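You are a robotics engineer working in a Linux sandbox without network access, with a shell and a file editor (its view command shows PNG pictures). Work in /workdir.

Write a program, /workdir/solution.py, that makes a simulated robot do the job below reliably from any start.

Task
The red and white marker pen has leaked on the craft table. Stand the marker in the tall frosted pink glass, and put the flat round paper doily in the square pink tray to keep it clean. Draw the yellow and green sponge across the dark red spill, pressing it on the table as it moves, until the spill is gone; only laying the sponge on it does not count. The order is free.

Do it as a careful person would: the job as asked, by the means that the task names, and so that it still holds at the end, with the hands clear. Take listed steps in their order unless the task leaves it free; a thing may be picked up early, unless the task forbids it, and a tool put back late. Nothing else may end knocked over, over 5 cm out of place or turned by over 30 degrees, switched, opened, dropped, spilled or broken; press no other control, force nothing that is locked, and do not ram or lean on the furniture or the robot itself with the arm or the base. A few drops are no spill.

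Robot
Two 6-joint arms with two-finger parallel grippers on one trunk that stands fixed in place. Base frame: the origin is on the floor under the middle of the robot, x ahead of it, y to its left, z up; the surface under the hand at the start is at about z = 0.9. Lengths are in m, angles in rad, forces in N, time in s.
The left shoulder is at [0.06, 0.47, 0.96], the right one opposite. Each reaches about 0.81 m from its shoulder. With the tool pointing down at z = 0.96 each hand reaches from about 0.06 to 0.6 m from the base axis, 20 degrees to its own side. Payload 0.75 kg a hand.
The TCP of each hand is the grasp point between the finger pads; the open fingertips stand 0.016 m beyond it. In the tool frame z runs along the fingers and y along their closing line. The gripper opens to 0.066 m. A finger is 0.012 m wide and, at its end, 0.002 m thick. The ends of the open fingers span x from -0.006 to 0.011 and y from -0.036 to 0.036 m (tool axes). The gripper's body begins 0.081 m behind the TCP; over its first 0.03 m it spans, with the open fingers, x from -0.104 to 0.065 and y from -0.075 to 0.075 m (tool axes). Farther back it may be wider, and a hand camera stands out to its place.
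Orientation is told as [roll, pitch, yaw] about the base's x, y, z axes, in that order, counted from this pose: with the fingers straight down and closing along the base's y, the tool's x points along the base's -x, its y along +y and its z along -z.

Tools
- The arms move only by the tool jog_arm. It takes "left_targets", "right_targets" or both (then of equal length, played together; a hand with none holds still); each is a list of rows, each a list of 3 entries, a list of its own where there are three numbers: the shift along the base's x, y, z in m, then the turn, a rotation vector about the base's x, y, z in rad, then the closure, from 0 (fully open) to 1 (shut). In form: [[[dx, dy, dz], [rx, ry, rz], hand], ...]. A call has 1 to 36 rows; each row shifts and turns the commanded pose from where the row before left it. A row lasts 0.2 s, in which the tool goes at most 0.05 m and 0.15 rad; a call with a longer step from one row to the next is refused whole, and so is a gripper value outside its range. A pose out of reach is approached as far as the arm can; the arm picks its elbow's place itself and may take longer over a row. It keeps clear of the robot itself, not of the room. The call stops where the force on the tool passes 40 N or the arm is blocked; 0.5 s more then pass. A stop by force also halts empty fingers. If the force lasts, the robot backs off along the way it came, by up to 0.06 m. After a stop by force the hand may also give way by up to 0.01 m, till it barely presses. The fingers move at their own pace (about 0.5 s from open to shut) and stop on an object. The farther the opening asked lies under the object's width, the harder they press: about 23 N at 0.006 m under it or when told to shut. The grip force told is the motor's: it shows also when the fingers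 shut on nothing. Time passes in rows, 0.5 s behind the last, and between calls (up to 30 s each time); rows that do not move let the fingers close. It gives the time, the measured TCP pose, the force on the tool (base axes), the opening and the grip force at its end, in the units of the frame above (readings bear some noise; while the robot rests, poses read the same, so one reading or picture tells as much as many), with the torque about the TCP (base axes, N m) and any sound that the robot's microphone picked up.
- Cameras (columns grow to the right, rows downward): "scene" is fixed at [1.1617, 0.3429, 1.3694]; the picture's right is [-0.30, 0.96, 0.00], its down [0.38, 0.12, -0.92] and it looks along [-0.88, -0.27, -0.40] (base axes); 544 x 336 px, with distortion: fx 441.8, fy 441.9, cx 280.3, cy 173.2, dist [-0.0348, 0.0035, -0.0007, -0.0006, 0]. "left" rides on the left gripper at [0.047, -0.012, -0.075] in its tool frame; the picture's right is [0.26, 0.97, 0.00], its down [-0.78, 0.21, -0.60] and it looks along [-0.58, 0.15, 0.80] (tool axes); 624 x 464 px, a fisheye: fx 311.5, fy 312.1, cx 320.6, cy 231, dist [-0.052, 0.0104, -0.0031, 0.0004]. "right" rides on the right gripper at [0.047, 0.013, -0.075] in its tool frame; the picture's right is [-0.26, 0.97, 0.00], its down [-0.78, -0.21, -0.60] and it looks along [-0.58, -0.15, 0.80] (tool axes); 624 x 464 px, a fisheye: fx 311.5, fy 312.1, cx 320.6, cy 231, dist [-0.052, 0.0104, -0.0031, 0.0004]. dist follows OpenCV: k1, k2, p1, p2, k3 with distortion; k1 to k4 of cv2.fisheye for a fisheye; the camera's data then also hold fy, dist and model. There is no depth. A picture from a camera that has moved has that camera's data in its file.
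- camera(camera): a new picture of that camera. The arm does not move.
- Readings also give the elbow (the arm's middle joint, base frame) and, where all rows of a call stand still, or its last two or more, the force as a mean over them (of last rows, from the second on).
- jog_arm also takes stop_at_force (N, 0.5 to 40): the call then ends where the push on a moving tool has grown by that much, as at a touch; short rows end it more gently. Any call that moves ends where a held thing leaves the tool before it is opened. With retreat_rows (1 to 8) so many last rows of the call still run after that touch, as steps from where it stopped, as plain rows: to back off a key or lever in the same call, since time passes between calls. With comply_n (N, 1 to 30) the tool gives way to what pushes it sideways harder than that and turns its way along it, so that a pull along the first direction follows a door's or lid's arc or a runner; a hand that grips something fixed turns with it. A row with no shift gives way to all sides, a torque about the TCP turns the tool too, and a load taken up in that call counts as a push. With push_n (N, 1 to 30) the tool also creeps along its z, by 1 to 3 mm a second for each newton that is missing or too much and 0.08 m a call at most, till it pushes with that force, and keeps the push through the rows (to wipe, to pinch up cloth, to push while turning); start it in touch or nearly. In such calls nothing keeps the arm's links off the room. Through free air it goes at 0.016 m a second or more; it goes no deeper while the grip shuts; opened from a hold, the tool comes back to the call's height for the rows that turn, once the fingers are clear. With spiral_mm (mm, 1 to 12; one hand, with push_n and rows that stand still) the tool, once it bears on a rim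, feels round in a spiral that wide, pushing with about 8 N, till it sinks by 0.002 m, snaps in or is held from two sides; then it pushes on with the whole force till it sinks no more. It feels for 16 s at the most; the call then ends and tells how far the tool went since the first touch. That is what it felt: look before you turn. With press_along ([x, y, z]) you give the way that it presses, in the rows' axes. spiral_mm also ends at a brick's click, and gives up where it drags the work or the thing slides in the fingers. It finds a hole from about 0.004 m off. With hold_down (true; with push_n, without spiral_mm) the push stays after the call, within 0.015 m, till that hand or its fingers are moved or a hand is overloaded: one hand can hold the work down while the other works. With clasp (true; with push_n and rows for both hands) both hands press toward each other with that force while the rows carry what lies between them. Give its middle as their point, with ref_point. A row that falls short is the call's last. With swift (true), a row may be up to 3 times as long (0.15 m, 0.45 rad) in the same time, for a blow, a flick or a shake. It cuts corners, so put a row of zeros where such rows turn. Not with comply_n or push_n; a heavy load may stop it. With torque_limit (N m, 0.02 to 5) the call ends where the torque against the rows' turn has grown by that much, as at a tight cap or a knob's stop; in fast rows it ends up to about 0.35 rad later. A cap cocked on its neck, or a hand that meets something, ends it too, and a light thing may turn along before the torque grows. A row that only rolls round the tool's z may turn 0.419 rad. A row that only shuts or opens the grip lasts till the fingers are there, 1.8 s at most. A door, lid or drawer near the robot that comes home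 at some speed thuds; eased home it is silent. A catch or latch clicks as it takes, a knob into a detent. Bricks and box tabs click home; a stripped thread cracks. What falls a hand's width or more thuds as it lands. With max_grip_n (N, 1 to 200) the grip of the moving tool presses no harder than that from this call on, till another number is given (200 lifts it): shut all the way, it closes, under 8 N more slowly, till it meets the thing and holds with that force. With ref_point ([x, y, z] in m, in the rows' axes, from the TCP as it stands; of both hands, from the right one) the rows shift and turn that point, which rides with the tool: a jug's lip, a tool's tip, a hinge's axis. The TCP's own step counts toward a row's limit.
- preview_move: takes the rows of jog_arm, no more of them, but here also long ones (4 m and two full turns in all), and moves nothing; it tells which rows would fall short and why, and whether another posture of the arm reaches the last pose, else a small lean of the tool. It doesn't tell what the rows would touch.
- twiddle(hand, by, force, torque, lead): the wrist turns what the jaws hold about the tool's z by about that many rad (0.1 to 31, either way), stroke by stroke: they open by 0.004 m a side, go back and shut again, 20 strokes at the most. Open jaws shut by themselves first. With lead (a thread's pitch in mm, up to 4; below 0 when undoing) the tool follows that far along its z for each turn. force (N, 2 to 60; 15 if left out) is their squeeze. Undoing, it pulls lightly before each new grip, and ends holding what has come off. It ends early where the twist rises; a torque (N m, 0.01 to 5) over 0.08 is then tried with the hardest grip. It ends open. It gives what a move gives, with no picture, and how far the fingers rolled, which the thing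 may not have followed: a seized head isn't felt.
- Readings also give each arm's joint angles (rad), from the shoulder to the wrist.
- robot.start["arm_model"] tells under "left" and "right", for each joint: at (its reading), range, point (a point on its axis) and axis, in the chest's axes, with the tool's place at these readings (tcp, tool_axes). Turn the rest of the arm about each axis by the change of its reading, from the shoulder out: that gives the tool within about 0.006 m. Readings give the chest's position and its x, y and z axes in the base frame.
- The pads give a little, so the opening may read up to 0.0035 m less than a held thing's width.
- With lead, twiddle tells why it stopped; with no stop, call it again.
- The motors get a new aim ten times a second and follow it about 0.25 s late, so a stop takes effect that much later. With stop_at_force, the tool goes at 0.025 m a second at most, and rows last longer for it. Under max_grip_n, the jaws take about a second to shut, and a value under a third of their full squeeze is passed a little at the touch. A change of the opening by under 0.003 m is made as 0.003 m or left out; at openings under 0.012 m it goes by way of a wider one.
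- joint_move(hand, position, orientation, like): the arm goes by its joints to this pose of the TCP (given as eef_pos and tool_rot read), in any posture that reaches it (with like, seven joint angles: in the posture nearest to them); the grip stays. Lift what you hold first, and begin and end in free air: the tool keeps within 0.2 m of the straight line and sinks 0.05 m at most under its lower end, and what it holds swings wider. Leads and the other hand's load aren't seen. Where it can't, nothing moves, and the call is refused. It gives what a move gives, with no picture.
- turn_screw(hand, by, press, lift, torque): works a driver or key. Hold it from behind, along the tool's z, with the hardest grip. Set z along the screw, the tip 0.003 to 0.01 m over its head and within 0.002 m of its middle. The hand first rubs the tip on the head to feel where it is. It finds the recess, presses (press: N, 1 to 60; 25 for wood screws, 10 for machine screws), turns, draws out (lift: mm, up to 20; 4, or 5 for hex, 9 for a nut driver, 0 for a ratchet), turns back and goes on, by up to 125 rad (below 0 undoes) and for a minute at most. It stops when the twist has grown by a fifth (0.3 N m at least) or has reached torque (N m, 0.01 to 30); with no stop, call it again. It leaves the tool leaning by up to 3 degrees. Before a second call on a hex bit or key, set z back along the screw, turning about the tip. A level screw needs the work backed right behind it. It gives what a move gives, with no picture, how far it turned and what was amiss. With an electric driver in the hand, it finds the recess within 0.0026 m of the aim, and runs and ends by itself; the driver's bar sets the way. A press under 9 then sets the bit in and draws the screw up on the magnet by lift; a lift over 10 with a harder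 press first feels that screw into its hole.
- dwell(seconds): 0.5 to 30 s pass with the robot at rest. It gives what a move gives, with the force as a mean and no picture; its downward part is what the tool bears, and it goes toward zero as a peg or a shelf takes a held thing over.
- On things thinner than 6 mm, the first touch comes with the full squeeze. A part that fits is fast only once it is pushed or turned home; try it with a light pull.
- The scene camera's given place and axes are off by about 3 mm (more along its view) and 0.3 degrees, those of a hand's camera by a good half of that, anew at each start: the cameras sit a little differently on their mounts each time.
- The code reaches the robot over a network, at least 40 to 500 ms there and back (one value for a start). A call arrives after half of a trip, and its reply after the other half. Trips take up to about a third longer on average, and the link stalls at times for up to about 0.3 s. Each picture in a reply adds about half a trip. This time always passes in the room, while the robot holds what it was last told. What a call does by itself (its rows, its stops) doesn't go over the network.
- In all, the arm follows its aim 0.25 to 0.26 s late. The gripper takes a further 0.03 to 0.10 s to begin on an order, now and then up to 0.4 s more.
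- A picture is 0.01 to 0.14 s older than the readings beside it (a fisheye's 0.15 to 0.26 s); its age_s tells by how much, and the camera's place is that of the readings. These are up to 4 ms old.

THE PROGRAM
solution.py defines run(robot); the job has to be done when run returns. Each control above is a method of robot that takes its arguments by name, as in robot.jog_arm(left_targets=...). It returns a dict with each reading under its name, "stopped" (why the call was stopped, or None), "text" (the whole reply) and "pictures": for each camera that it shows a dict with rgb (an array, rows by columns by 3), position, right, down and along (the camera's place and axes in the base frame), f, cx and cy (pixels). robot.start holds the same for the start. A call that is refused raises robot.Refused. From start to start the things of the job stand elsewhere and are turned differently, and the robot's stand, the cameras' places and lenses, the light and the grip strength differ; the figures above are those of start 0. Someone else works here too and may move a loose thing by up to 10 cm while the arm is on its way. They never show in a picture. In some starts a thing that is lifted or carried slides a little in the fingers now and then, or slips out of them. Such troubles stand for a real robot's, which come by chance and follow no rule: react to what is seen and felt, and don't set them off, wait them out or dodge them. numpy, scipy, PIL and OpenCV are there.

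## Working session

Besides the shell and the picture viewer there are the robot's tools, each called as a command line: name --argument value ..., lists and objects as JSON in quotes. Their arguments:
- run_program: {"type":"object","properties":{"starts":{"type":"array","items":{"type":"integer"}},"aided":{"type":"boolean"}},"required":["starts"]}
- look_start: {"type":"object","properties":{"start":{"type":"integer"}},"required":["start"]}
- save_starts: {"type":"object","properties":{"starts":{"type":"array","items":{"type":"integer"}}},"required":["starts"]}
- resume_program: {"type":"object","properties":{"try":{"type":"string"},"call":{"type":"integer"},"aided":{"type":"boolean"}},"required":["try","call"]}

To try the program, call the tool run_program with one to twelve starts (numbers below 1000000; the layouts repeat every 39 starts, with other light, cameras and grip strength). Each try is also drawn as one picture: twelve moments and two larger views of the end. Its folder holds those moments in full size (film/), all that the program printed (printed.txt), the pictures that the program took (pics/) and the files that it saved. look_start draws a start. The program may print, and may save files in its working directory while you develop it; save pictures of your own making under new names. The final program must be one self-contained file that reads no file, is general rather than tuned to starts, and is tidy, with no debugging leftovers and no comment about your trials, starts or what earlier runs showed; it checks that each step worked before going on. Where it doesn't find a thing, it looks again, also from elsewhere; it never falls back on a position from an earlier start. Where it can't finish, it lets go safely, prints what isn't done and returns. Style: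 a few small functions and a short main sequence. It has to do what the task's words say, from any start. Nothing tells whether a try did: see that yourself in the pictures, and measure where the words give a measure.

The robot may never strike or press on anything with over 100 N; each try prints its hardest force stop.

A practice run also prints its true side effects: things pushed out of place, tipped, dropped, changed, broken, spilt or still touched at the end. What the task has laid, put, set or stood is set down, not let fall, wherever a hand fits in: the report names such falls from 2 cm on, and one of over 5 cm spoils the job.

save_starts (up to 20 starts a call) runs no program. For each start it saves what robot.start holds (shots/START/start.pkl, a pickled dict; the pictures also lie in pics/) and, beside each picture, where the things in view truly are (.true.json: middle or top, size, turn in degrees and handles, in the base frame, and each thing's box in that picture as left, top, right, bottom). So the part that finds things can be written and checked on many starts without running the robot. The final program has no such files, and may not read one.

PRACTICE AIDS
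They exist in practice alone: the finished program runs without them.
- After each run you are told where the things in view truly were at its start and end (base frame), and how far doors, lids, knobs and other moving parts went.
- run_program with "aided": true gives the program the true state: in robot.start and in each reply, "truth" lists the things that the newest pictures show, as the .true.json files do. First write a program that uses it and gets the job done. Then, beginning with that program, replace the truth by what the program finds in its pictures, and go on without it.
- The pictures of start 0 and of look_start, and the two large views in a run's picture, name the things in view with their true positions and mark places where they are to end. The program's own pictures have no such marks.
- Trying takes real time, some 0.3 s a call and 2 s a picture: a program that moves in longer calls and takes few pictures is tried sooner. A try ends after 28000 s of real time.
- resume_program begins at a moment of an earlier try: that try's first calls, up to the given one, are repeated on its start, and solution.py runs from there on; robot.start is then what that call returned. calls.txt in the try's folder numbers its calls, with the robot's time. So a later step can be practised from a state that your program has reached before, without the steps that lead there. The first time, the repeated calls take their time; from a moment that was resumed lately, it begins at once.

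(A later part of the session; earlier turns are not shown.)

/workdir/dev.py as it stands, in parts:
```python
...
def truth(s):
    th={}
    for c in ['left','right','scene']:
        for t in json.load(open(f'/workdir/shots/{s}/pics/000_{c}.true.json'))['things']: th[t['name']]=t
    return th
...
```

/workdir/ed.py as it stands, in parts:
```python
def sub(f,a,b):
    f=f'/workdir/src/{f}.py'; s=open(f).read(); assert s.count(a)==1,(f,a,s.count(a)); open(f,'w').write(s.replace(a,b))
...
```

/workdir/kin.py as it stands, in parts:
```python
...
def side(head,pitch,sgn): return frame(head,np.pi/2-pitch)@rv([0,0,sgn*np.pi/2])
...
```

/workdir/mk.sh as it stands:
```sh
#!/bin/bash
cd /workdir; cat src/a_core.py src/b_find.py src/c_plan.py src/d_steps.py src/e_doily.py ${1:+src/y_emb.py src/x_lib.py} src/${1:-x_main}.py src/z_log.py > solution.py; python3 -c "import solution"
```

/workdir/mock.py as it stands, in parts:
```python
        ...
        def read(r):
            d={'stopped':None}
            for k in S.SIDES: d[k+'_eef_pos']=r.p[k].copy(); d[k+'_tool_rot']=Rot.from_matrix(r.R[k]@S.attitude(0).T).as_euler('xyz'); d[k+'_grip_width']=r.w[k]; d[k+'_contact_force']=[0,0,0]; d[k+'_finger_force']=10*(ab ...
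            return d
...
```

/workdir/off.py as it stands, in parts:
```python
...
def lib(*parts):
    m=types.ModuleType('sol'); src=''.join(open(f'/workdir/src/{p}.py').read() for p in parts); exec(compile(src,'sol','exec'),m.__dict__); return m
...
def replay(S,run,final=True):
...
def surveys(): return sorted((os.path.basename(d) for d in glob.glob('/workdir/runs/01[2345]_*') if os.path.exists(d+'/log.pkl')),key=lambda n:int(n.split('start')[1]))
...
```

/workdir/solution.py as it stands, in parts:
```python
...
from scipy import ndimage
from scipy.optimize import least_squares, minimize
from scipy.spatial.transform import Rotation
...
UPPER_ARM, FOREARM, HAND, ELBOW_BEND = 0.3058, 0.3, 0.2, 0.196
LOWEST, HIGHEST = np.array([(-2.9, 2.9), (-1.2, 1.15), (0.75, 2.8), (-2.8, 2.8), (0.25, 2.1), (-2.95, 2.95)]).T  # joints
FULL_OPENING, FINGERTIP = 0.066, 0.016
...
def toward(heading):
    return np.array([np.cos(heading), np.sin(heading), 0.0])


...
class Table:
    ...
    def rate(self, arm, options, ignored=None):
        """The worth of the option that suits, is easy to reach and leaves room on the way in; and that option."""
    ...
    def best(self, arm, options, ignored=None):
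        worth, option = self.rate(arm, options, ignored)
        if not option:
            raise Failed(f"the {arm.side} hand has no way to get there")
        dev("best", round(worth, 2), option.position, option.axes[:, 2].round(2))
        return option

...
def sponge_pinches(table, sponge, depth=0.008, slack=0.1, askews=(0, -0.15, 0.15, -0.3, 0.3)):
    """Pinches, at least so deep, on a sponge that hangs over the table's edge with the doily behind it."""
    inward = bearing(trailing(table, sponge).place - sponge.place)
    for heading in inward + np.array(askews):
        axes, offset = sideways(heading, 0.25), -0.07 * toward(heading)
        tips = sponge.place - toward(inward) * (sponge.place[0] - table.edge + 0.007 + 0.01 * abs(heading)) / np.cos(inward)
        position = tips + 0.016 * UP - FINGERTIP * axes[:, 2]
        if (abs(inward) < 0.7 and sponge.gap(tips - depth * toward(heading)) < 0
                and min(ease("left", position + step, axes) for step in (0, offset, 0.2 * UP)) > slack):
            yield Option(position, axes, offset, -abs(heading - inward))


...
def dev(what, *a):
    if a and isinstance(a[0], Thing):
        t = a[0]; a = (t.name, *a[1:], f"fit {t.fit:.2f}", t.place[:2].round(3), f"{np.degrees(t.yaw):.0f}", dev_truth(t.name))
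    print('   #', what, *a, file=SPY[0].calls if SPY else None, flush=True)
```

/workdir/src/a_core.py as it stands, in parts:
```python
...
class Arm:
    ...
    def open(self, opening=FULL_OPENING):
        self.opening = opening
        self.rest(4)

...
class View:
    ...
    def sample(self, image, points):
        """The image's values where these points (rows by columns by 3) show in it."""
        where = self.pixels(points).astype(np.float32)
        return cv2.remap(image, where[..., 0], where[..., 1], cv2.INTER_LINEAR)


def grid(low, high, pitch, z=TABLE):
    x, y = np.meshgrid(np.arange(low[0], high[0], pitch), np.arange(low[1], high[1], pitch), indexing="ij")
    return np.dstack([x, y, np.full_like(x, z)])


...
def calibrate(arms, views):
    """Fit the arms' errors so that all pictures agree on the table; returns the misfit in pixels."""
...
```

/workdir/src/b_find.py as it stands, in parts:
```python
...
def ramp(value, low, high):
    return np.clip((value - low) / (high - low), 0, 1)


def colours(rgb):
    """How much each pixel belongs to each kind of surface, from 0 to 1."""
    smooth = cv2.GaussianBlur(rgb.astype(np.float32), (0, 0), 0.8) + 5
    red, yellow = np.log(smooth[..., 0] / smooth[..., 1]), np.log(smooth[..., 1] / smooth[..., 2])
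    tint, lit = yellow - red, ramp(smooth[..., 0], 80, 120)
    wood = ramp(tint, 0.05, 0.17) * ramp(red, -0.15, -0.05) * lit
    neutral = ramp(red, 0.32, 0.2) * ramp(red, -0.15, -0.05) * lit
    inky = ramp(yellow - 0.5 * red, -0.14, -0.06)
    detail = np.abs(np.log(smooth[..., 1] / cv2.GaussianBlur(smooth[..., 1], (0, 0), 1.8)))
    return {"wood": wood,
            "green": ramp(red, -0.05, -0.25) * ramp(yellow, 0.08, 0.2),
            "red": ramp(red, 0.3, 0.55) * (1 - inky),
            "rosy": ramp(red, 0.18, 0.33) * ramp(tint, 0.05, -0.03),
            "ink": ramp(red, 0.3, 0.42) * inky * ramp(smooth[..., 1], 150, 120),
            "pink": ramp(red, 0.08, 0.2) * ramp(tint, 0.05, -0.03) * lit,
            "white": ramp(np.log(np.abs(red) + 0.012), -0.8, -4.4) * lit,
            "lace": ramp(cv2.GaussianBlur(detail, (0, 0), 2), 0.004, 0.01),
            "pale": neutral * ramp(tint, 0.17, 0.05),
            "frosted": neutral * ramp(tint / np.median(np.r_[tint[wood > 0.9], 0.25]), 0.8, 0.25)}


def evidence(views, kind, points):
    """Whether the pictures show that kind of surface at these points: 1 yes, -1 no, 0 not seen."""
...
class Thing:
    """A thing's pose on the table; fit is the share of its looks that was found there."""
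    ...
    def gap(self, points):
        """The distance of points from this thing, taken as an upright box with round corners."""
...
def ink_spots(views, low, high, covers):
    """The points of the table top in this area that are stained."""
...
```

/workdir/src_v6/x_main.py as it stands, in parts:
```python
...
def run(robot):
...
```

```bash
cd /workdir; cat off.py; cat t.py; ls; ls runs 2>/dev/null | tail -5
```

```text
"""offline replay helpers"""
import sys,glob,pickle,os,types,numpy as np,cv2
from dev import sheet
np.set_printoptions(precision=4,suppress=True,linewidth=200)
def lib(*parts):
    m=types.ModuleType('sol'); src=''.join(open(f'/workdir/src/{p}.py').read() for p in parts); exec(compile(src,'sol','exec'),m.__dict__); return m
class R: start=None
def replay(S,run,final=True):
    d=sorted(glob.glob(f'/workdir/runs/{run}'))[-1]; L=pickle.load(open(d+'/log.pkl','rb'))
    fs=sorted((f for f in glob.glob(d+"/pics/*.png") if not os.path.basename(f).startswith("000")),key=lambda f:int(os.path.basename(f).split("_")[0]))
    arms=[S.Arm(R,s) for s in S.SIDES]; views=[]
    for e,f in zip(L,fs):
        if e['cam']=='scene': continue
        assert e['cam'] in os.path.basename(f)
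        a=arms[e['cam']=='right']; a.reading=e['reading']; pic=dict(e['pic']); pic['rgb']=cv2.imread(f)[...,::-1]
        a.load=e.get('load',[]); a.errors=e['errors'][e['cam']=='right']; v=S.View(a,pic); v.n=e['n']; v.things=e.get('things'); v.truth=e['truth']; v.name=os.path.basename(f)[:-4]; v.file=f; views.append(v)
    for a,e in zip(arms,L[-1]['errors']): a.errors=e
    return arms,views
def surveys(): return sorted((os.path.basename(d) for d in glob.glob('/workdir/runs/01[2345]_*') if os.path.exists(d+'/log.pkl')),key=lambda n:int(n.split('start')[1]))
def show(im): return np.ascontiguousarray(im[::-1,::-1])
from off import *
S=lib('a_core','b_find')
ims=[];lab=[]
for run in ('053_start256','053_start254','053_start225'):
    arms,views=replay(S,run); n=0; ns=[]
    for l in open(f'runs/{run}/moves.txt'):
        if 'camera' in l: ns.append(int(l.split()[0]))
        if '# stains' in l: break
    V=[v for v in views if v.n in ns[-2:]]; d=np.array(views[8].truth['flat paper doily']['centre'])+(0.085,-0.16,0)
    print(run,'survey',[len(s) for s in S.ink_spots(views[:16],d-0.1,d+0.1,[])])
    pts=S.grid(d-0.08,d+0.08,0.0008)
    for v in V:
        c=S.colours(v.rgb); ims+= [v.sample(v.rgb,pts),np.dstack([v.sample(c['ink'],pts)*255]*3).astype(np.uint8)]; lab+=[run[9:],'']
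        print(v.sample(v.rgb,pts)[90:110,90:110].mean(axis=(0,1)).round())
    ims.append(np.dstack([(S.evidence(views[:16],'ink',pts)+1)*127]*3).astype(np.uint8)); lab.append('survey')
sheet(ims,5,'pics/v.png',lab)
ba.py
ba2.py
ba3.py
ba4.py
baT_0.pkl
baT_1.pkl
baT_12.pkl
baT_22.pkl
ba_0.pkl
ba_1.pkl
ba_12.pkl
ba_22.pkl
col.pkl
ctx.sh
dev.py
ed.py
emb.py
ends.py
ev.py
fb.py
fitbox.py
kin.py
laid.pkl
laid.py
laid2.py
laid3.py
lay.py
lg.sh
light.py
margins.py
mk.sh
mock.py
off.py
ov.py
p0.pkl
p1.pkl
pen.py
pen2.py
pics
pk.py
pv.py
rg.sh
runs
shots
sim
solution.py
sq.sh
src
src_v1
src_v2
src_v3
src_v4
src_v5
src_v6
start0
t.py
tilt.py
x1.py
xlib.py
053_start237
053_start243
053_start246
053_start254
053_start256
```

```bash
cd /workdir; cat > t.py <<'E'
from off import *
from multiprocessing import Pool
S=lib('a_core','b_find')
def one(run):
    arms,views=replay(S,run); ns=[]; sets=[]
    for l in open(f'runs/{run}/moves.txt'):
        if 'camera' in l: ns.append(int(l.split()[0]))
        if '# stains' in l: sets.append(ns[-2:])
    if not sets: return run
    d=np.array(views[8].truth['flat paper doily']['centre'])+(0.085,-0.16,0)
    pts=S.grid(d-0.08,d+0.08,0.002)
    core=S.evidence(views[:16],'ink',pts)>0.3
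    core=cv2.erode(core.astype(np.uint8),np.ones((3,3)))>0
    out=f"{run[4:]} n={core.sum()}"
    for k in (0,-1):
      for v in [v for v in views if v.n in sets[k]]:
        sm=cv2.GaussianBlur(v.rgb.astype(np.float32),(0,0),0.8)+5
        red=np.log(sm[...,0]/sm[...,1]); c=S.colours(v.rgb); wg=np.median(sm[...,1][c['wood']>0.9]); wr=np.median(red[c['wood']>0.9])
        g=v.sample(sm[...,1].copy(),pts)[core]; r=v.sample(red,pts)[core]; i=v.sample(c['ink'],pts)[core]
        out+=f" | {v.arm.side[0]} wG{wg:.0f} wr{wr:.2f} G{np.median(g):.0f} r{np.median(r):.2f} i{i.mean():.2f}"
    return out
runs=sorted(os.path.basename(d) for p in ('046','049','053') for d in glob.glob(f'runs/{p}_*'))
with Pool(8) as p:
    for o in p.map(one,runs): print(o)
E
nproc; time python3 t.py
```

```text
2
start102 n=1341 | r wG173 wr0.23 G81 r0.55 i1.00 | r wG161 wr0.24 G78 r0.55 i0.92 | r wG166 wr0.23 G163 r0.27 i0.00 | r wG166 wr0.24 G169 r0.25 i0.00
start118 n=1226 | r wG218 wr0.14 G102 r0.51 i1.00 | r wG219 wr0.15 G106 r0.49 i0.95 | r wG231 wr0.11 G230 r0.12 i0.00 | r wG237 wr0.09 G245 r0.06 i0.00
start119 n=1131 | r wG241 wr0.07 G119 r0.54 i0.95 | r wG240 wr0.07 G119 r0.53 i0.93 | r wG259 wr0.00 G260 r0.00 i0.00 | r wG258 wr0.00 G260 r0.00 i0.00
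start121 n=1216 | r wG217 wr0.13 G101 r0.46 i1.00 | r wG207 wr0.15 G101 r0.48 i0.98 | r wG210 wr0.14 G200 r0.18 i0.00 | r wG191 wr0.15 G196 r0.15 i0.00
start124 n=1289 | r wG210 wr0.20 G102 r0.53 i1.00 | r wG232 wr0.11 G109 r0.55 i0.96 | r wG203 wr0.21 G200 r0.25 i0.00 | r wG183 wr0.22 G184 r0.22 i0.00
start126 n=1236 | r wG203 wr0.14 G95 r0.48 i1.00 | r wG208 wr0.16 G102 r0.46 i0.89 | r wG216 wr0.15 G208 r0.18 i0.00 | r wG230 wr0.12 G235 r0.10 i0.00
start127 n=1198 | r wG227 wr0.13 G108 r0.53 i1.00 | r wG213 wr0.17 G106 r0.52 i0.98 | r wG215 wr0.16 G212 r0.19 i0.00 | r wG225 wr0.14 G231 r0.11 i0.00
start128 n=1195 | l wG198 wr0.17 G91 r0.45 i0.99 | l wG200 wr0.15 G94 r0.47 i0.99 | l wG202 wr0.17 G191 r0.19 i0.00 | l wG195 wr0.15 G189 r0.19 i0.00
start130 n=925 | r wG255 wr0.02 G121 r0.49 i0.92 | r wG259 wr0.00 G126 r0.48 i0.73 | r wG256 wr0.01 G256 r0.01 i0.00 | r wG260 wr0.00 G260 r0.00 i0.00
start132 n=1256 | r wG206 wr0.14 G95 r0.49 i1.00 | r wG202 wr0.15 G96 r0.49 i0.98 | r wG204 wr0.15 G199 r0.18 i0.00 | r wG210 wr0.15 G213 r0.15 i0.00
start133 n=1131 | r wG241 wr0.07 G120 r0.46 i0.93 | r wG223 wr0.12 G107 r0.49 i0.98 | r wG244 wr0.06 G245 r0.06 i0.00 | r wG243 wr0.07 G249 r0.04 i0.00
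start134 n=1033 | r wG233 wr0.06 G112 r0.42 i0.89 | r wG222 wr0.08 G113 r0.42 i0.84 | r wG234 wr0.06 G224 r0.10 i0.00 | r wG227 wr0.08 G232 r0.07 i0.00
start136 n=1232 | r wG236 wr0.09 G112 r0.52 i0.99 | r wG223 wr0.15 G111 r0.51 i0.85 | r wG209 wr0.16 G207 r0.18 i0.00 | r wG229 wr0.12 G237 r0.09 i0.00
start137 n=1231 | r wG218 wr0.15 G105 r0.49 i1.00 | r wG208 wr0.17 G102 r0.49 i0.93 | r wG219 wr0.15 G213 r0.18 i0.00 | r wG208 wr0.17 G209 r0.17 i0.00
start139 n=1166 | r wG201 wr0.18 G94 r0.54 i1.00 | r wG209 wr0.19 G103 r0.53 i0.97 | r wG221 wr0.16 G216 r0.18 i0.00 | r wG227 wr0.13 G234 r0.10 i0.00
start140 n=1293 | r wG211 wr0.17 G100 r0.50 i1.00 | r wG215 wr0.18 G106 r0.50 i0.90 | r wG214 wr0.17 G211 r0.21 i0.00 | r wG195 wr0.19 G199 r0.19 i0.00
start141 n=1119 | r wG217 wr0.10 G107 r0.44 i0.97 | r wG218 wr0.11 G109 r0.44 i0.89 | r wG200 wr0.10 G196 r0.12 i0.00 | r wG227 wr0.10 G230 r0.09 i0.00
start142 n=1061 | r wG216 wr0.06 G104 r0.47 i1.00 | r wG239 wr0.06 G117 r0.47 i0.93 | r wG256 wr0.01 G256 r0.01 i0.00 | r wG245 wr0.05 G250 r0.03 i0.00
start143 n=1215 | r wG200 wr0.17 G96 r0.50 i1.00 | r wG194 wr0.19 G95 r0.50 i0.98 | r wG194 wr0.17 G193 r0.21 i0.00 | r wG198 wr0.19 G205 r0.19 i0.00
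start144 n=1137 | r wG219 wr0.11 G107 r0.43 i0.97 | r wG219 wr0.13 G106 r0.45 i0.87 | r wG234 wr0.10 G229 r0.13 i0.00 | r wG221 wr0.13 G225 r0.13 i0.00
start145 n=1029 | l wG182 wr0.13 G85 r0.43 i0.94 | l wG219 wr0.07 G106 r0.43 i0.94 | l wG188 wr0.13 G185 r0.16 i0.00 | l wG232 wr0.07 G232 r0.08 i0.00
start146 n=1140 | r wG206 wr0.13 G97 r0.49 i1.00 | r wG215 wr0.15 G107 r0.47 i0.97 | r wG222 wr0.14 G216 r0.16 i0.00 | r wG235 wr0.10 G240 r0.08 i0.00
start149 n=1238 | r wG218 wr0.16 G104 r0.51 i1.00 | r wG219 wr0.17 G109 r0.50 i0.96 | r wG218 wr0.17 G215 r0.19 i0.00 | r wG222 wr0.15 G231 r0.12 i0.00
start150 n=1314 | r wG210 wr0.17 G98 r0.51 i1.00 | r wG213 wr0.18 G104 r0.51 i0.98 | r wG204 wr0.17 G198 r0.21 i0.00 | r wG202 wr0.18 G207 r0.18 i0.00
start206 n=1233 | l wG217 wr0.16 G96 r0.46 i1.00 | l wG201 wr0.16 G91 r0.49 i1.00 | l wG202 wr0.18 G180 r0.21 i0.00 | l wG207 wr0.16 G195 r0.20 i0.00
start216 n=1149 | r wG223 wr0.14 G107 r0.48 i1.00 | r wG247 wr0.05 G121 r0.47 i0.84 | r wG234 wr0.10 G230 r0.12 i0.00 | r wG236 wr0.09 G239 r0.08 i0.00
start225 n=1197 | r wG220 wr0.09 G108 r0.48 i1.00 | r wG229 wr0.08 G113 r0.48 i0.94 | r wG223 wr0.09 G221 r0.09 i0.00 | r wG245 wr0.06 G248 r0.04 i0.00
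start229 n=1277 | r wG196 wr0.17 G97 r0.50 i1.00 | r wG203 wr0.19 G99 r0.52 i0.98 | r wG188 wr0.18 G189 r0.21 i0.00 | r wG201 wr0.19 G209 r0.19 i0.00
start232 n=1197 | r wG216 wr0.17 G104 r0.50 i1.00 | r wG208 wr0.19 G98 r0.53 i0.99 | r wG217 wr0.17 G211 r0.20 i0.00 | r wG220 wr0.16 G220 r0.16 i0.00
start237 n=1319 | r wG208 wr0.20 G102 r0.51 i1.00 | r wG199 wr0.22 G101 r0.51 i0.92 | r wG211 wr0.19 G209 r0.22 i0.00 | r wG198 wr0.22 G201 r0.23 i0.00
start243 n=1175 | r wG213 wr0.14 G99 r0.53 i1.00 | r wG214 wr0.14 G103 r0.52 i0.99 | r wG201 wr0.14 G196 r0.17 i0.00 | r wG216 wr0.14 G222 r0.12 i0.00
start246 n=1033 | r wG235 wr0.05 G115 r0.41 i0.90 | r wG227 wr0.06 G113 r0.42 i0.87 | r wG238 wr0.05 G239 r0.07 i0.00 | r wG236 wr0.06 G250 r0.03 i0.00
start254 n=984 | r wG247 wr0.05 G124 r0.47 i0.85 | r wG246 wr0.05 G124 r0.48 i0.80 | r wG258 wr0.01 G259 r0.00 i0.00 | r wG245 wr0.06 G252 r0.03 i0.00
start256 n=870 | r wG258 wr0.00 G136 r0.47 i0.48 | r wG248 wr0.04 G128 r0.47 i0.69 | r wG257 wr0.01 G259 r0.00 i0.00 | r wG258 wr0.00 G259 r-0.00 i0.00
real	1m0.553s
user	1m52.896s
sys	0m4.103s
```

```bash
cd /workdir; cp -r src src_v7; python3 - <<'E'
from ed import *
sub('src/b_find.py','ramp(smooth[..., 1], 150, 120)','ramp(smooth[..., 1], 170, 140)') if False else None
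E
cat ed.py; sed -i 's/ramp(smooth\[\.\.\., 1\], 150, 120)/ramp(smooth[..., 1], 170, 140)/' src/b_find.py; grep -n '"ink":' src/b_find.py
cat > t.py <<'E'
from off import *
from multiprocessing import Pool
S=lib('a_core','b_find')
def one(run):
    arms,views=replay(S,run); ns=[]; sets=[]
    for l in open(f'runs/{run}/moves.txt'):
        if 'camera' in l: ns.append(int(l.split()[0]))
        if '# stains' in l: sets.append(ns[-2:])
    d=np.array(views[8].truth['flat paper doily']['centre'])+(0.085,-0.16,0)
    def covers(v): return [S.Thing(*t) for k,t in v.things.items() if k not in('glass','doily')]
    sp=S.ink_spots(views[:16],(d[0]-0.085-0.15+0.02,-0.5),(0.65,0.5),covers(views[16]))
    out=f"{run[4:]} survey {[len(s) for s in sp][:3]} {(sp[0].mean(axis=0)-d)[:2].round(3)}"
    lo,hi=sp[0].min(axis=0)-0.05,sp[0].max(axis=0)+0.05
    for k in (0,-1):
        V=[v for v in views if v.n in sets[k]]
        out+=f" | {[len(s) for s in S.ink_spots(V,lo,hi,covers(V[0]))]}"
    ev=S.evidence(V,'ink',pts:=S.grid(lo,hi,0.002))
    for c in covers(V[0]): ev[c.gap(pts)<0.015]=-1
    return out+f" max {ev.max():.2f}"
runs=sorted(os.path.basename(d) for p in ('046','049','053') for d in glob.glob(f'runs/{p}_*'))
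with Pool(2) as p:
    for o in p.map(one,runs): print(o)
E
time python3 t.py
```

```text
def sub(f,a,b):
    f=f'/workdir/src/{f}.py'; s=open(f).read(); assert s.count(a)==1,(f,a,s.count(a)); open(f,'w').write(s.replace(a,b))
def between(f,a,b,new):
    f=f'/workdir/src/{f}.py'; s=open(f).read(); i=s.index(a); j=s.index(b,i) if b else len(s); open(f,'w').write(s[:i]+new+s[j:])
22:            "ink": ramp(red, 0.3, 0.42) * inky * ramp(smooth[..., 1], 170, 140),
start102 survey [1596] [-0.01   0.002] | [1601] | [] max 0.10
start118 survey [1513] [-0.001 -0.001] | [1496] | [] max 0.00
start119 survey [1500] [-0.001  0.001] | [1482] | [] max 0.00
start121 survey [1475] [-0.003 -0.001] | [1474] | [] max 0.00
start124 survey [1582] [0.002 0.005] | [1582] | [] max 0.00
start126 survey [1517] [-0.005  0.006] | [1466] | [] max -0.96
start127 survey [1518] [-0.004  0.001] | [1529] | [] max 0.00
start128 survey [1453] [-0.001 -0.004] | [1484] | [] max 0.00
start130 survey [1428, 13] [-0.009  0.01 ] | [1411] | [] max 0.00
start132 survey [1510] [-0.007 -0.002] | [1486] | [] max 0.00
start133 survey [1447, 30, 5] [-0.002 -0.005] | [1443] | [] max 0.00
start134 survey [1337] [-0.004  0.001] | [1303] | [] max 0.00
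start136 survey [1529] [-0.002  0.005] | [1534] | [] max -0.96
start137 survey [1500] [0.006 0.003] | [1531] | [] max 0.00
start139 survey [1523] [-0.003 -0.   ] | [1593] | [] max 0.00
start140 survey [1554] [ 0.001 -0.004] | [1553] | [] max 0.00
start141 survey [1388] [-0.011  0.004] | [1423] | [] max 0.00
start142 survey [1425] [-0.002 -0.004] | [1406] | [] max 0.00
start143 survey [1480] [-0.001  0.003] | [1523] | [] max 0.00
start144 survey [1412] [-0.007  0.002] | [1369] | [] max 0.00
start145 survey [1329] [-0.009  0.005] | [1383] | [] max -0.96
start146 survey [1440] [0.001 0.004] | [1474] | [] max 0.00
start149 survey [1526] [-0.005  0.002] | [1526] | [] max 0.00
start150 survey [1574] [ 0.002 -0.002] | [1546] | [] max 0.00
start206 survey [1502] [-0.    -0.003] | [1557] | [] max 0.00
start216 survey [1447] [-0.007  0.   ] | [1436] | [] max 0.00
start225 survey [1503] [0.    0.001] | [1473] | [] max 0.00
start229 survey [1533] [0.001 0.001] | [1547] | [] max 0.00
start232 survey [1496] [-0.003  0.004] | [1559] | [] max 0.00
start237 survey [1601, 84, 73] [-0.002  0.001] | [1581] | [] max 0.00
start243 survey [1511] [-0.005  0.003] | [1549] | [] max 0.00
start246 survey [1381] [ 0.001 -0.   ] | [1234] | [] max 0.00
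start254 survey [1412] [0.005 0.004] | [1432] | [] max 0.00
start256 survey [1377] [-0.004 -0.001] | [1223] | [] max 0.00
real	1m12.473s
user	2m7.095s
sys	0m3.580s
```

```bash
cd /workdir; cat > t.py <<'E'
from off import *
S=lib('a_core','b_find')
for run in ('053_start237','046_start133','046_start130'):
    arms,views=replay(S,run)
    d=np.array(views[8].truth['flat paper doily']['centre'])+(0.085,-0.16,0)
    def covers(v): return [S.Thing(*t) for k,t in v.things.items() if k not in('glass','doily')]
    sp=S.ink_spots(views[:16],(d[0]-0.085-0.15+0.02,-0.5),(0.65,0.5),covers(views[16]))
    print(run,[(len(s),s.mean(axis=0)[:2].round(3)) for s in sp[:4]])
    print({k:t['centre'][:2] for k,t in views[15].truth.items()})
E
python3 t.py
```

```text
053_start237 [(1601, array([ 0.463, -0.16 ])), (84, array([0.594, 0.426])), (73, array([0.64 , 0.442])), (43, array([0.633, 0.469]))]Traceback (most recent call last):
  File "/workdir/t.py", line 9, in <module>
    print({k:t['centre'][:2] for k,t in views[15].truth.items()})
             ~^^^^^^^^^^
KeyError: 'centre'
```

```bash
cd /workdir; cat > t.py <<'E'
from off import *
from multiprocessing import Pool
S=lib('a_core','b_find')
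def one(run):
    try:
        arms,views=replay(S,run)
        if len(views)<17 or not views[16].things: return None
        d=np.array(views[8].truth['flat paper doily']['centre'])+(0.085,-0.16,0)
        def covers(v): return [S.Thing(*t) for k,t in v.things.items() if k not in('glass','doily')]
        sp=S.ink_spots(views[:16],(d[0]-0.085-0.15+0.02,-0.5),(0.65,0.5),covers(views[16]))
        return int(run.split('start')[1])%39, run, [(len(s),(s.mean(axis=0)-d)[:2].round(2).tolist()) for s in sp[:2]]
    except Exception as e: return None
runs=sorted(os.path.basename(d) for d in glob.glob('runs/0[345]*_start*') if os.path.exists(d+'/log.pkl'))
by={}
for r in runs: by.setdefault(int(r.split('start')[1]),r)
print(len(by))
with Pool(2) as p:
    res=sorted(o for o in p.map(one,list(by.values())) if o)
print(len(res), 'layouts', len({r[0] for r in res}))
for r in res:
    if len(r[2])>1 and r[2][1][0]>40 or r[2][0][0]<1300 or np.abs(r[2][0][1]).max()>0.02: print(r)
E
time python3 t.py
```

```text
60
51 layouts 33
(3, '053_start237', [(1601, [-0.0, 0.0]), (84, [0.13, 0.59])])
real	1m44.956s
user	3m15.704s
sys	0m5.551s
```

```bash
cd /workdir; cat > t.py <<'E'
from off import *
from multiprocessing import Pool
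S=lib('a_core','b_find')
def one(run):
    try:
        arms,views=replay(S,run)
        d=np.array(views[8].truth['flat paper doily']['centre'])+(0.085,-0.16,0)
        S.calibrate(arms,views[:16])
        sp=S.ink_spots(views[:16],(d[0]-0.085-0.15+0.02,-0.5),(0.65,0.5),[])
        return int(run.split('start')[1])%39, run, [(len(s),(s.mean(axis=0)-d)[:2].round(2).tolist()) for s in sp[:2]]
    except Exception as e: return (-1,run,repr(e))
with Pool(2) as p:
    res=sorted(p.map(one,surveys()))
print(len(res), 'layouts', len({r[0] for r in res}))
for r in res:
    if r[0]<0 or len(r[2])>1 and r[2][1][0]>40 or r[2][0][0]<1300 or np.abs(r[2][0][1]).max()>0.02: print(r)
E
time python3 t.py
```

```text
20 layouts 16
(0, '012_start0', [(1538, [-0.01, -0.01]), (45, [0.07, 0.35])])
(0, '015_start0', [(1536, [-0.01, -0.01]), (45, [0.07, 0.35])])
(1, '012_start1', [(1466, [-0.0, -0.0]), (246, [0.0, 0.51])])
(2, '013_start2', [(1491, [-0.0, 0.0]), (122, [0.1, 0.44])])
(3, '013_start3', [(1508, [-0.0, -0.0]), (398, [0.05, 0.32])])
(5, '013_start5', [(1517, [-0.0, 0.0]), (739, [-0.06, 0.37])])
(6, '013_start6', [(1462, [-0.0, 0.0]), (577, [0.05, 0.35])])
(6, '014_start6', [(1460, [-0.0, 0.0]), (598, [0.05, 0.35])])
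(8, '013_start8', [(1430, [-0.01, -0.0]), (137, [0.07, 0.4])])
(9, '013_start9', [(1507, [-0.01, 0.0]), (338, [0.01, 0.53])])
(10, '013_start10', [(1523, [-0.0, 0.0]), (439, [0.07, 0.42])])
(11, '013_start11', [(1458, [0.0, -0.0]), (316, [0.13, 0.33])])
(13, '013_start13', [(1510, [-0.01, 0.01]), (184, [-0.04, 0.49])])
(22, '012_start22', [(1441, [-0.0, 0.0]), (101, [-0.18, 0.55])])
real	1m50.165s
user	3m23.420s
sys	0m2.307s
```

```bash
cd /workdir; cat > final.sh <<'E'
#!/bin/bash
cd /workdir; cat src/a_core.py src/b_find.py src/c_plan.py src/d_steps.py src/e_doily.py src/x_main.py | grep -v '^ *dev(' > solution.py
python3 - <<'P'
import ast,collections,re
s=open('/workdir/solution.py').read(); t=ast.parse(s)
print(len(s.splitlines()),'lines')
for i,l in enumerate(s.splitlines(),1):
    if len(l)>120: print('long',i,len(l),l.strip()[:70])
    if re.search(r'dev|truth|open\(["\']|pickle|TODO',l): print('dev?',i,l)
uses=collections.Counter([n.id for n in ast.walk(t) if isinstance(n,ast.Name) and isinstance(n.ctx,ast.Load)]+[n.attr for n in ast.walk(t) if isinstance(n,ast.Attribute) and isinstance(n.ctx,ast.Load)])
for n in ast.walk(t):
    if isinstance(n,(ast.FunctionDef,ast.ClassDef)) and not uses[n.name] and n.name not in('run','__init__'): print('unused def',n.name)
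    if isinstance(n,ast.Attribute) and isinstance(n.ctx,ast.Store) and not uses[n.attr]: print('unused attr',n.attr)
    if isinstance(n,(ast.Import,ast.ImportFrom)):
        for a in n.names:
            if not uses[a.asname or a.name]: print('unused import',a.name)
    if isinstance(n,ast.FunctionDef):
        loads={m.id for m in ast.walk(n) if isinstance(m,ast.Name) and isinstance(m.ctx,ast.Load)}
        for v in {m.id for m in ast.walk(n) if isinstance(m,ast.Name) and isinstance(m.ctx,ast.Store)}|{a.arg for a in n.args.args}:
            if v not in loads and v not in('_','self'): print('unused local',n.name,v)
        if n.end_lineno-n.lineno>24: print('big',n.name,n.end_lineno-n.lineno+1)
for n in t.body:
    if isinstance(n,ast.Assign):
        for m in ast.walk(n):
            if isinstance(m,ast.Name) and isinstance(m.ctx,ast.Store) and not uses[m.id]: print('unused const',m.id)
import solution
P
E
chmod +x final.sh; ./final.sh
```

```text
1320 lines
long 15 121 LOWEST, HIGHEST = np.array([(-2.9, 2.9), (-1.2, 1.15), (0.75, 2.8), (-
long 1200 124 tips = sponge.place - toward(inward) * (sponge.place[0] - table.edge +
unused import minimize
big match 27
big pen_in_hand 26
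unused local best worth
```

```bash
cd /workdir; python3 - <<'E'
from ed import *
sub('a_core','from scipy.optimize import least_squares, minimize','from scipy.optimize import least_squares')
sub('a_core','LOWEST, HIGHEST = np.array([(-2.9, 2.9), (-1.2, 1.15), (0.75, 2.8), (-2.8, 2.8), (0.25, 2.1), (-2.95, 2.95)]).T  # joints',
 'JOINT_RANGES = (-2.9, 2.9), (-1.2, 1.15), (0.75, 2.8), (-2.8, 2.8), (0.25, 2.1), (-2.95, 2.95)\nLOWEST, HIGHEST = np.array(JOINT_RANGES).T')
sub('e_doily','''        tips = sponge.place - toward(inward) * (sponge.place[0] - table.edge + 0.007 + 0.01 * abs(heading)) / np.cos(inward)
''','''        beyond = sponge.place[0] - table.edge + 0.007 + 0.01 * abs(heading)
        tips = sponge.place - toward(inward) * beyond / np.cos(inward)
''')
sub('c_plan','''        worth, option = self.rate(arm, options, ignored)
        if not option:''','''        option = self.rate(arm, options, ignored)[1]
        if not option:''')
sub('c_plan','dev("best", round(worth, 2), option.position','dev("best", option.position')
E
./final.sh; grep -n "minimize" src/*.py mock.py | head -3; cp solution.py final_v1.py
```

```text
1322 lines
big match 27
big pen_in_hand 26
```

run_program --starts '[300,301,302,303,304,305,306,307,308,309,310,311]' --aided false

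```text
start 300: the program ran to its end; ended at 394 s after 274 calls; force stops 0; side effects: none; picture: runs/054_start300/film.png
truly, at the start (base frame, m): marker pen middle [0.507, -0.227, 0.909], turned -170.0 degrees; pink tumbler top [0.414, -0.471, 0.909], turned 150.0 degrees; flat paper doily middle [0.38, 0.05, 0.9], its own corners [[0.429, 0.119, 0.9], [0.31, 0.099, 0.9], [0.331, -0.02, 0.9], [0.45, 0.001, 0.9]], 100% lying open; doily tray middle [0.439, 0.259, 0.911], turned 76.0 degrees; sponge middle [0.288, -0.173, 0.916]; frosted glass middle [0.414, -0.471, 0.958], turned 150.0 degrees; hanging ribbon middle [0.582, -0.457, 0.921], its own corners [[0.48, -0.392, 0.9], [0.504, -0.362, 0.9], [0.532, -0.497, 0.9], [0.495, -0.488, 0.9]], 54% lying open
truly, at the end (base frame, m): marker pen middle [0.408, -0.474, 0.976], turned -64.0 degrees; pink tumbler top [0.414, -0.471, 0.909], turned 150.0 degrees; flat paper doily middle [0.438, 0.257, 0.904], its own corners [[0.448, 0.342, 0.904], [0.354, 0.267, 0.904], [0.428, 0.173, 0.904], [0.522, 0.247, 0.904]], 100% lying open; doily tray middle [0.439, 0.259, 0.911], turned 76.0 degrees; sponge middle [0.283, -0.175, 0.916]; frosted glass middle [0.414, -0.471, 0.958], turned 150.0 degrees; hanging ribbon middle [0.582, -0.457, 0.921], its own corners [[0.48, -0.392, 0.9], [0.504, -0.362, 0.9], [0.532, -0.497, 0.9], [0.495, -0.488, 0.9]], 54% lying open

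start 301: the program ran to its end; ended at 505 s after 378 calls; force stops 0; side effects: none; picture: runs/054_start301/film.png
truly, at the start (base frame, m): marker pen middle [0.352, 0.013, 0.909], turned 127.0 degrees; pink tumbler top [0.364, -0.227, 0.909], turned -168.0 degrees; flat paper doily middle [0.38, 0.3, 0.9], its own corners [[0.428, 0.37, 0.9], [0.31, 0.348, 0.9], [0.332, 0.23, 0.9], [0.45, 0.251, 0.9]], 100% lying open; doily tray middle [0.412, 0.425, 0.911], turned 162.0 degrees; sponge middle [0.304, 0.162, 0.916]; frosted glass middle [0.364, -0.227, 0.958], turned -168.0 degrees; hanging ribbon middle [0.582, -0.207, 0.921], its own corners [[0.48, -0.142, 0.9], [0.504, -0.112, 0.9], [0.532, -0.247, 0.9], [0.496, -0.238, 0.9]], 54% lying open; pinched doily middle [0.712, 0.341, 0.917], its own corners [[0.684, 0.369, 0.951], [0.755, 0.372, 0.906], [0.765, 0.361, 0.913], [0.672, 0.371, 0.942]], 31% lying open
truly, at the end (base frame, m): marker pen middle [0.36, -0.226, 0.976], turned -35.0 degrees; pink tumbler top [0.364, -0.227, 0.909], turned -168.0 degrees; flat paper doily middle [0.41, 0.419, 0.904], its own corners [[0.392, 0.502, 0.904], [0.327, 0.4, 0.905], [0.429, 0.336, 0.904], [0.493, 0.437, 0.904]], 100% lying open; doily tray middle [0.412, 0.424, 0.911], turned 162.0 degrees; sponge middle [0.302, 0.165, 0.916]; frosted glass middle [0.364, -0.227, 0.958], turned -168.0 degrees

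start 302: the program ran to its end; ended at 365 s after 277 calls; force stops 0; side effects: none; picture: runs/054_start302/film.png
truly, at the start (base frame, m): marker pen middle [0.436, -0.182, 0.909], turned 92.0 degrees; pink tumbler top [0.361, -0.31, 0.909], turned 33.0 degrees; flat paper doily middle [0.43, 0.05, 0.9], its own corners [[0.479, 0.119, 0.9], [0.36, 0.099, 0.9], [0.381, -0.02, 0.9], [0.5, 0.001, 0.9]], 100% lying open; doily tray middle [0.455, 0.311, 0.911], turned 24.0 degrees; sponge middle [0.323, -0.159, 0.916]; frosted glass middle [0.361, -0.31, 0.958], turned 33.0 degrees
truly, at the end (base frame, m): marker pen middle [0.355, -0.312, 0.976], turned -65.0 degrees; pink tumbler top [0.361, -0.31, 0.909], turned 33.0 degrees; flat paper doily middle [0.444, 0.301, 0.904], its own corners [[0.438, 0.386, 0.904], [0.359, 0.296, 0.904], [0.449, 0.216, 0.904], [0.528, 0.306, 0.904]], 100% lying open; doily tray middle [0.446, 0.306, 0.911], turned 24.0 degrees; sponge middle [0.321, -0.163, 0.916]; frosted glass middle [0.361, -0.31, 0.958], turned 33.0 degrees

start 303: the program ran to its end; ended at 535 s after 404 calls; force stops 0; side effects: none; picture: runs/054_start303/film.png
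truly, at the start (base frame, m): marker pen middle [0.555, -0.201, 0.909], turned 18.0 degrees; pink tumbler top [0.365, -0.378, 0.909], turned 123.0 degrees; flat paper doily middle [0.431, 0.049, 0.9], its own corners [[0.479, 0.119, 0.9], [0.361, 0.098, 0.9], [0.382, -0.02, 0.9], [0.5, 0.001, 0.9]], 100% lying open; doily tray middle [0.44, 0.136, 0.911], turned 56.0 degrees; sponge middle [0.389, -0.08, 0.916]; frosted glass middle [0.365, -0.378, 0.958], turned 123.0 degrees; hanging ribbon middle [0.632, -0.457, 0.921], its own corners [[0.53, -0.392, 0.9], [0.554, -0.362, 0.9], [0.582, -0.497, 0.9], [0.545, -0.488, 0.9]], 54% lying open
truly, at the end (base frame, m): marker pen middle [0.365, -0.377, 0.976], turned -58.0 degrees; pink tumbler top [0.365, -0.378, 0.909], turned 123.0 degrees; flat paper doily middle [0.425, 0.13, 0.904], its own corners [[0.45, 0.212, 0.904], [0.344, 0.155, 0.905], [0.401, 0.049, 0.904], [0.507, 0.106, 0.904]], 100% lying open; doily tray middle [0.429, 0.134, 0.911], turned 57.0 degrees; sponge middle [0.385, -0.078, 0.916]; frosted glass middle [0.365, -0.378, 0.958], turned 123.0 degrees; hanging ribbon middle [0.632, -0.457, 0.921], its own corners [[0.53, -0.392, 0.9], [0.554, -0.362, 0.9], [0.582, -0.497, 0.9], [0.545, -0.488, 0.9]], 54% lying open
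Could not stand the marker in the glass: the marker is no longer under the fingers

start 304: the program ran to its end; ended at 630 s after 391 calls; force stops 0; side effects: none; picture: runs/054_start304/film.png
truly, at the start (base frame, m): marker pen middle [0.461, -0.366, 0.909], turned 79.0 degrees; pink tumbler top [0.316, -0.433, 0.909], turned 166.0 degrees; flat paper doily middle [0.43, 0.049, 0.9], its own corners [[0.48, 0.118, 0.9], [0.361, 0.098, 0.9], [0.381, -0.02, 0.9], [0.499, 0.0, 0.9]], 100% lying open; doily tray middle [0.43, 0.144, 0.911], turned -12.0 degrees; sponge middle [0.336, -0.12, 0.916]; frosted glass middle [0.316, -0.433, 0.958], turned 166.0 degrees; hanging ribbon middle [0.632, -0.457, 0.921], its own corners [[0.53, -0.392, 0.9], [0.554, -0.362, 0.9], [0.582, -0.497, 0.9], [0.545, -0.488, 0.9]], 54% lying open; doily wreath middle [0.756, -0.592, 0.958], turned 180.0 degrees
truly, at the end (base frame, m): marker pen middle [0.316, -0.434, 0.976], turned -48.0 degrees; pink tumbler top [0.316, -0.433, 0.909], turned 166.0 degrees; flat paper doily middle [0.412, 0.134, 0.904], its own corners [[0.438, 0.216, 0.904], [0.331, 0.16, 0.904], [0.387, 0.053, 0.904], [0.494, 0.109, 0.904]], 100% lying open; doily tray middle [0.411, 0.138, 0.911], turned -13.0 degrees; sponge middle [0.33, -0.122, 0.916]; frosted glass middle [0.316, -0.433, 0.958], turned 166.0 degrees; hanging ribbon middle [0.632, -0.457, 0.921], its own corners [[0.53, -0.392, 0.9], [0.554, -0.362, 0.9], [0.582, -0.497, 0.9], [0.545, -0.488, 0.9]], 54% lying open

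start 305: the program ran to its end; ended at 604 s after 377 calls; force stops 0; side effects: none; picture: runs/054_start305/film.png
truly, at the start (base frame, m): marker pen middle [0.291, -0.246, 0.909], turned 13.0 degrees; pink tumbler top [0.359, -0.354, 0.909], turned 177.0 degrees; flat paper doily middle [0.381, 0.099, 0.9], its own corners [[0.429, 0.169, 0.9], [0.311, 0.147, 0.9], [0.332, 0.029, 0.9], [0.451, 0.051, 0.9]], 100% lying open; doily tray middle [0.367, 0.275, 0.911], turned -102.0 degrees; sponge middle [0.351, -0.04, 0.916]; frosted glass middle [0.359, -0.354, 0.958], turned 177.0 degrees; hanging ribbon middle [0.582, -0.407, 0.921], its own corners [[0.48, -0.342, 0.9], [0.504, -0.312, 0.9], [0.532, -0.447, 0.9], [0.495, -0.438, 0.9]], 54% lying open
truly, at the end (base frame, m): marker pen middle [0.354, -0.352, 0.976], turned -48.0 degrees; pink tumbler top [0.359, -0.354, 0.909], turned 177.0 degrees; flat paper doily middle [0.368, 0.273, 0.904], its own corners [[0.379, 0.358, 0.904], [0.284, 0.284, 0.904], [0.358, 0.189, 0.904], [0.452, 0.263, 0.904]], 100% lying open; doily tray middle [0.368, 0.275, 0.911], turned -102.0 degrees; sponge middle [0.346, -0.036, 0.916]; frosted glass middle [0.359, -0.354, 0.958], turned 177.0 degrees; hanging ribbon middle [0.582, -0.407, 0.921], its own corners [[0.48, -0.342, 0.9], [0.504, -0.312, 0.9], [0.532, -0.447, 0.9], [0.495, -0.438, 0.9]], 54% lying open

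start 306: the program ran to its end; ended at 388 s after 301 calls; force stops 0; side effects: none; picture: runs/054_start306/film.png
truly, at the start (base frame, m): marker pen middle [0.423, -0.239, 0.909], turned 126.0 degrees; pink tumbler top [0.273, -0.447, 0.909], turned 126.0 degrees; flat paper doily middle [0.38, 0.05, 0.9], its own corners [[0.429, 0.12, 0.9], [0.31, 0.099, 0.9], [0.331, -0.02, 0.9], [0.45, 0.001, 0.9]], 100% lying open; doily tray middle [0.399, 0.296, 0.911], turned 179.0 degrees; sponge middle [0.275, -0.211, 0.916]; frosted glass middle [0.273, -0.447, 0.958], turned 126.0 degrees; hanging ribbon middle [0.582, -0.457, 0.921], its own corners [[0.481, -0.392, 0.9], [0.504, -0.362, 0.9], [0.532, -0.497, 0.9], [0.496, -0.488, 0.9]], 54% lying open; bead dish middle [0.79, 0.39, 0.917], turned -180.0 degrees
truly, at the end (base frame, m): marker pen middle [0.275, -0.448, 0.976], turned 64.0 degrees; pink tumbler top [0.273, -0.447, 0.909], turned 126.0 degrees; flat paper doily middle [0.395, 0.293, 0.904], its own corners [[0.398, 0.378, 0.904], [0.311, 0.296, 0.905], [0.392, 0.208, 0.904], [0.48, 0.29, 0.904]], 100% lying open; doily tray middle [0.399, 0.296, 0.911], turned 179.0 degrees; sponge middle [0.277, -0.216, 0.916]; frosted glass middle [0.273, -0.447, 0.958], turned 126.0 degrees; hanging ribbon middle [0.582, -0.457, 0.921], its own corners [[0.481, -0.392, 0.9], [0.504, -0.362, 0.9], [0.532, -0.497, 0.9], [0.496, -0.488, 0.9]], 54% lying open
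Could not stand the marker in the glass: the marker is no longer under the fingers

start 307: the program ran to its end; ended at 1212 s after 913 calls; force stops 0; side effects: sponge tipped; doily on the floor; sponge is still touched; picture: runs/054_start307/film.png
truly, at the start (base frame, m): marker pen middle [0.394, -0.342, 0.909], turned 32.0 degrees; pink tumbler top [0.485, -0.51, 0.909], turned -46.0 degrees; flat paper doily middle [0.43, 0.0, 0.9], its own corners [[0.479, 0.069, 0.9], [0.361, 0.049, 0.9], [0.381, -0.07, 0.902], [0.5, -0.049, 0.9]], 100% lying open; doily tray middle [0.54, 0.19, 0.911], turned -92.0 degrees; sponge middle [0.34, -0.059, 0.916]; frosted glass middle [0.485, -0.51, 0.958], turned -46.0 degrees; hanging ribbon middle [0.632, -0.507, 0.921], its own corners [[0.531, -0.442, 0.9], [0.554, -0.412, 0.9], [0.582, -0.547, 0.9], [0.546, -0.538, 0.9]], 54% lying open
truly, at the end (base frame, m): marker pen middle [0.48, -0.507, 0.976], turned 43.0 degrees; pink tumbler top [0.485, -0.51, 0.909], turned -46.0 degrees; flat paper doily middle [0.203, -0.151, 0.056], its own corners [[0.197, -0.228, 0.024], [0.137, -0.165, 0.107], [0.187, -0.079, 0.063], [0.268, -0.134, 0.004]], 78% lying open; doily tray middle [0.54, 0.19, 0.911], turned -92.0 degrees; sponge middle [0.165, -0.059, 0.097]; frosted glass middle [0.485, -0.51, 0.958], turned -46.0 degrees
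Could not stand the marker in the glass: the marker is no longer under the fingers
The doily clings to the sponge: the two are moved together, and the sponge stays on the tray's rim
Could not put the doily in the tray: the sponge was not found
Could not put the doily in the tray: the doily was not found
Could not put the doily in the tray: the sponge was not found
Could not put the doily in the tray: the sponge was not found
NOT DONE: put the doily in the tray
Could not put the tray and the sponge back: the sponge was not found
Could not put the tray and the sponge back: the sponge was not found
Could not put the tray and the sponge back: the sponge was not found
Could not put the tray and the sponge back: the sponge was not found
NOT DONE: put the tray and the sponge back

start 308: the program ran to its end; ended at 629 s after 455 calls; force stops 0; side effects: none; picture: runs/054_start308/film.png
truly, at the start (base frame, m): marker pen middle [0.423, -0.233, 0.909], turned -161.0 degrees; pink tumbler top [0.309, -0.39, 0.909], turned 31.0 degrees; flat paper doily middle [0.38, 0.05, 0.9], its own corners [[0.429, 0.119, 0.9], [0.311, 0.099, 0.9], [0.331, -0.02, 0.9], [0.45, 0.001, 0.9]], 100% lying open; doily tray middle [0.382, 0.235, 0.911], turned 142.0 degrees; sponge middle [0.281, -0.027, 0.916]; frosted glass middle [0.309, -0.39, 0.958], turned 31.0 degrees; hanging ribbon middle [0.582, -0.457, 0.921], its own corners [[0.481, -0.392, 0.9], [0.504, -0.362, 0.9], [0.532, -0.497, 0.9], [0.496, -0.488, 0.9]], 54% lying open
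truly, at the end (base frame, m): marker pen middle [0.308, -0.391, 0.976], turned -41.0 degrees; pink tumbler top [0.309, -0.39, 0.909], turned 31.0 degrees; flat paper doily middle [0.386, 0.235, 0.905], its own corners [[0.462, 0.272, 0.904], [0.349, 0.311, 0.905], [0.31, 0.197, 0.908], [0.424, 0.158, 0.904]], 100% lying open; doily tray middle [0.385, 0.233, 0.911], turned 142.0 degrees; sponge middle [0.275, 0.216, 0.943]; frosted glass middle [0.309, -0.39, 0.958], turned 31.0 degrees; hanging ribbon middle [0.582, -0.457, 0.921], its own corners [[0.481, -0.392, 0.9], [0.504, -0.362, 0.9], [0.532, -0.497, 0.9], [0.496, -0.488, 0.9]], 54% lying open
The doily clings to the sponge: the two are moved together, and the sponge stays on the tray's rim

start 309: the program ran to its end; ended at 469 s after 357 calls; force stops 0; side effects: none; picture: runs/054_start309/film.png
truly, at the start (base frame, m): marker pen middle [0.336, 0.014, 0.909], turned 136.0 degrees; pink tumbler top [0.303, -0.219, 0.909], turned 41.0 degrees; flat paper doily middle [0.38, 0.299, 0.9], its own corners [[0.428, 0.369, 0.9], [0.31, 0.348, 0.9], [0.331, 0.23, 0.9], [0.45, 0.251, 0.901]], 100% lying open; doily tray middle [0.409, 0.386, 0.911], turned 158.0 degrees; sponge middle [0.306, 0.182, 0.916]; frosted glass middle [0.303, -0.219, 0.958], turned 41.0 degrees
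truly, at the end (base frame, m): marker pen middle [0.3, -0.215, 0.976], turned -25.0 degrees; pink tumbler top [0.303, -0.219, 0.909], turned 41.0 degrees; flat paper doily middle [0.41, 0.382, 0.904], its own corners [[0.394, 0.466, 0.904], [0.326, 0.366, 0.904], [0.426, 0.299, 0.904], [0.493, 0.398, 0.905]], 100% lying open; doily tray middle [0.409, 0.386, 0.911], turned 159.0 degrees; sponge middle [0.3, 0.188, 0.916]; frosted glass middle [0.303, -0.219, 0.958], turned 41.0 degrees

start 310: the program ran to its end; ended at 565 s after 388 calls; force stops 0; side effects: none; picture: runs/054_start310/film.png
truly, at the start (base frame, m): marker pen middle [0.322, -0.267, 0.909], turned -24.0 degrees; pink tumbler top [0.283, -0.372, 0.909], turned -28.0 degrees; flat paper doily middle [0.38, 0.05, 0.9], its own corners [[0.429, 0.119, 0.9], [0.311, 0.099, 0.9], [0.331, -0.02, 0.902], [0.45, 0.001, 0.9]], 100% lying open; doily tray middle [0.379, 0.35, 0.911], turned -79.0 degrees; sponge middle [0.31, -0.053, 0.916]; frosted glass middle [0.283, -0.372, 0.958], turned -28.0 degrees
truly, at the end (base frame, m): marker pen middle [0.285, -0.369, 0.976], turned -38.0 degrees; pink tumbler top [0.283, -0.372, 0.909], turned -28.0 degrees; flat paper doily middle [0.383, 0.342, 0.915], its own corners [[0.45, 0.392, 0.904], [0.331, 0.408, 0.905], [0.317, 0.295, 0.938], [0.435, 0.275, 0.922]], 100% lying open; doily tray middle [0.379, 0.35, 0.911], turned -79.0 degrees; sponge middle [0.286, 0.266, 0.936]; frosted glass middle [0.283, -0.372, 0.958], turned -28.0 degrees; hanging ribbon middle [0.582, -0.457, 0.921], its own corners [[0.48, -0.392, 0.9], [0.504, -0.362, 0.9], [0.532, -0.497, 0.9], [0.495, -0.488, 0.9]], 54% lying open
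The doily clings to the sponge: the two are moved together, and the sponge stays on the tray's rim

start 311: the program ran to its end; ended at 948 s after 683 calls; force stops 0; side effects: none; picture: runs/054_start311/film.png
truly, at the start (base frame, m): marker pen middle [0.433, -0.238, 0.909], turned 143.0 degrees; pink tumbler top [0.546, -0.304, 0.909], turned -143.0 degrees; flat paper doily middle [0.43, 0.05, 0.9], its own corners [[0.479, 0.119, 0.9], [0.361, 0.099, 0.9], [0.381, -0.02, 0.901], [0.5, 0.001, 0.9]], 100% lying open; doily tray middle [0.492, 0.306, 0.911], turned -129.0 degrees; sponge middle [0.323, -0.006, 0.916]; frosted glass middle [0.546, -0.304, 0.958], turned -143.0 degrees; hanging ribbon middle [0.632, -0.457, 0.921], its own corners [[0.531, -0.392, 0.9], [0.554, -0.362, 0.9], [0.582, -0.497, 0.9], [0.546, -0.488, 0.9]], 54% lying open
truly, at the end (base frame, m): marker pen middle [0.543, -0.305, 0.976], turned -51.0 degrees; pink tumbler top [0.546, -0.304, 0.909], turned -143.0 degrees; flat paper doily middle [0.399, 0.312, 0.921], its own corners [[0.466, 0.363, 0.92], [0.348, 0.379, 0.917], [0.332, 0.261, 0.918], [0.45, 0.244, 0.92]], 100% lying open; doily tray middle [0.492, 0.306, 0.911], turned -129.0 degrees; sponge middle [0.277, 0.291, 0.917]; frosted glass middle [0.546, -0.304, 0.958], turned -143.0 degrees
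The doily clings to the sponge: the two are moved together, and the sponge stays on the tray's rim
Could not put the doily in the tray: the doily does not lie in the tray
Could not put the doily in the tray: the doily was not found
Could not put the doily in the tray: the doily was not found
Could not put the doily in the tray: the doily was not found
NOT DONE: put the doily in the tray
```

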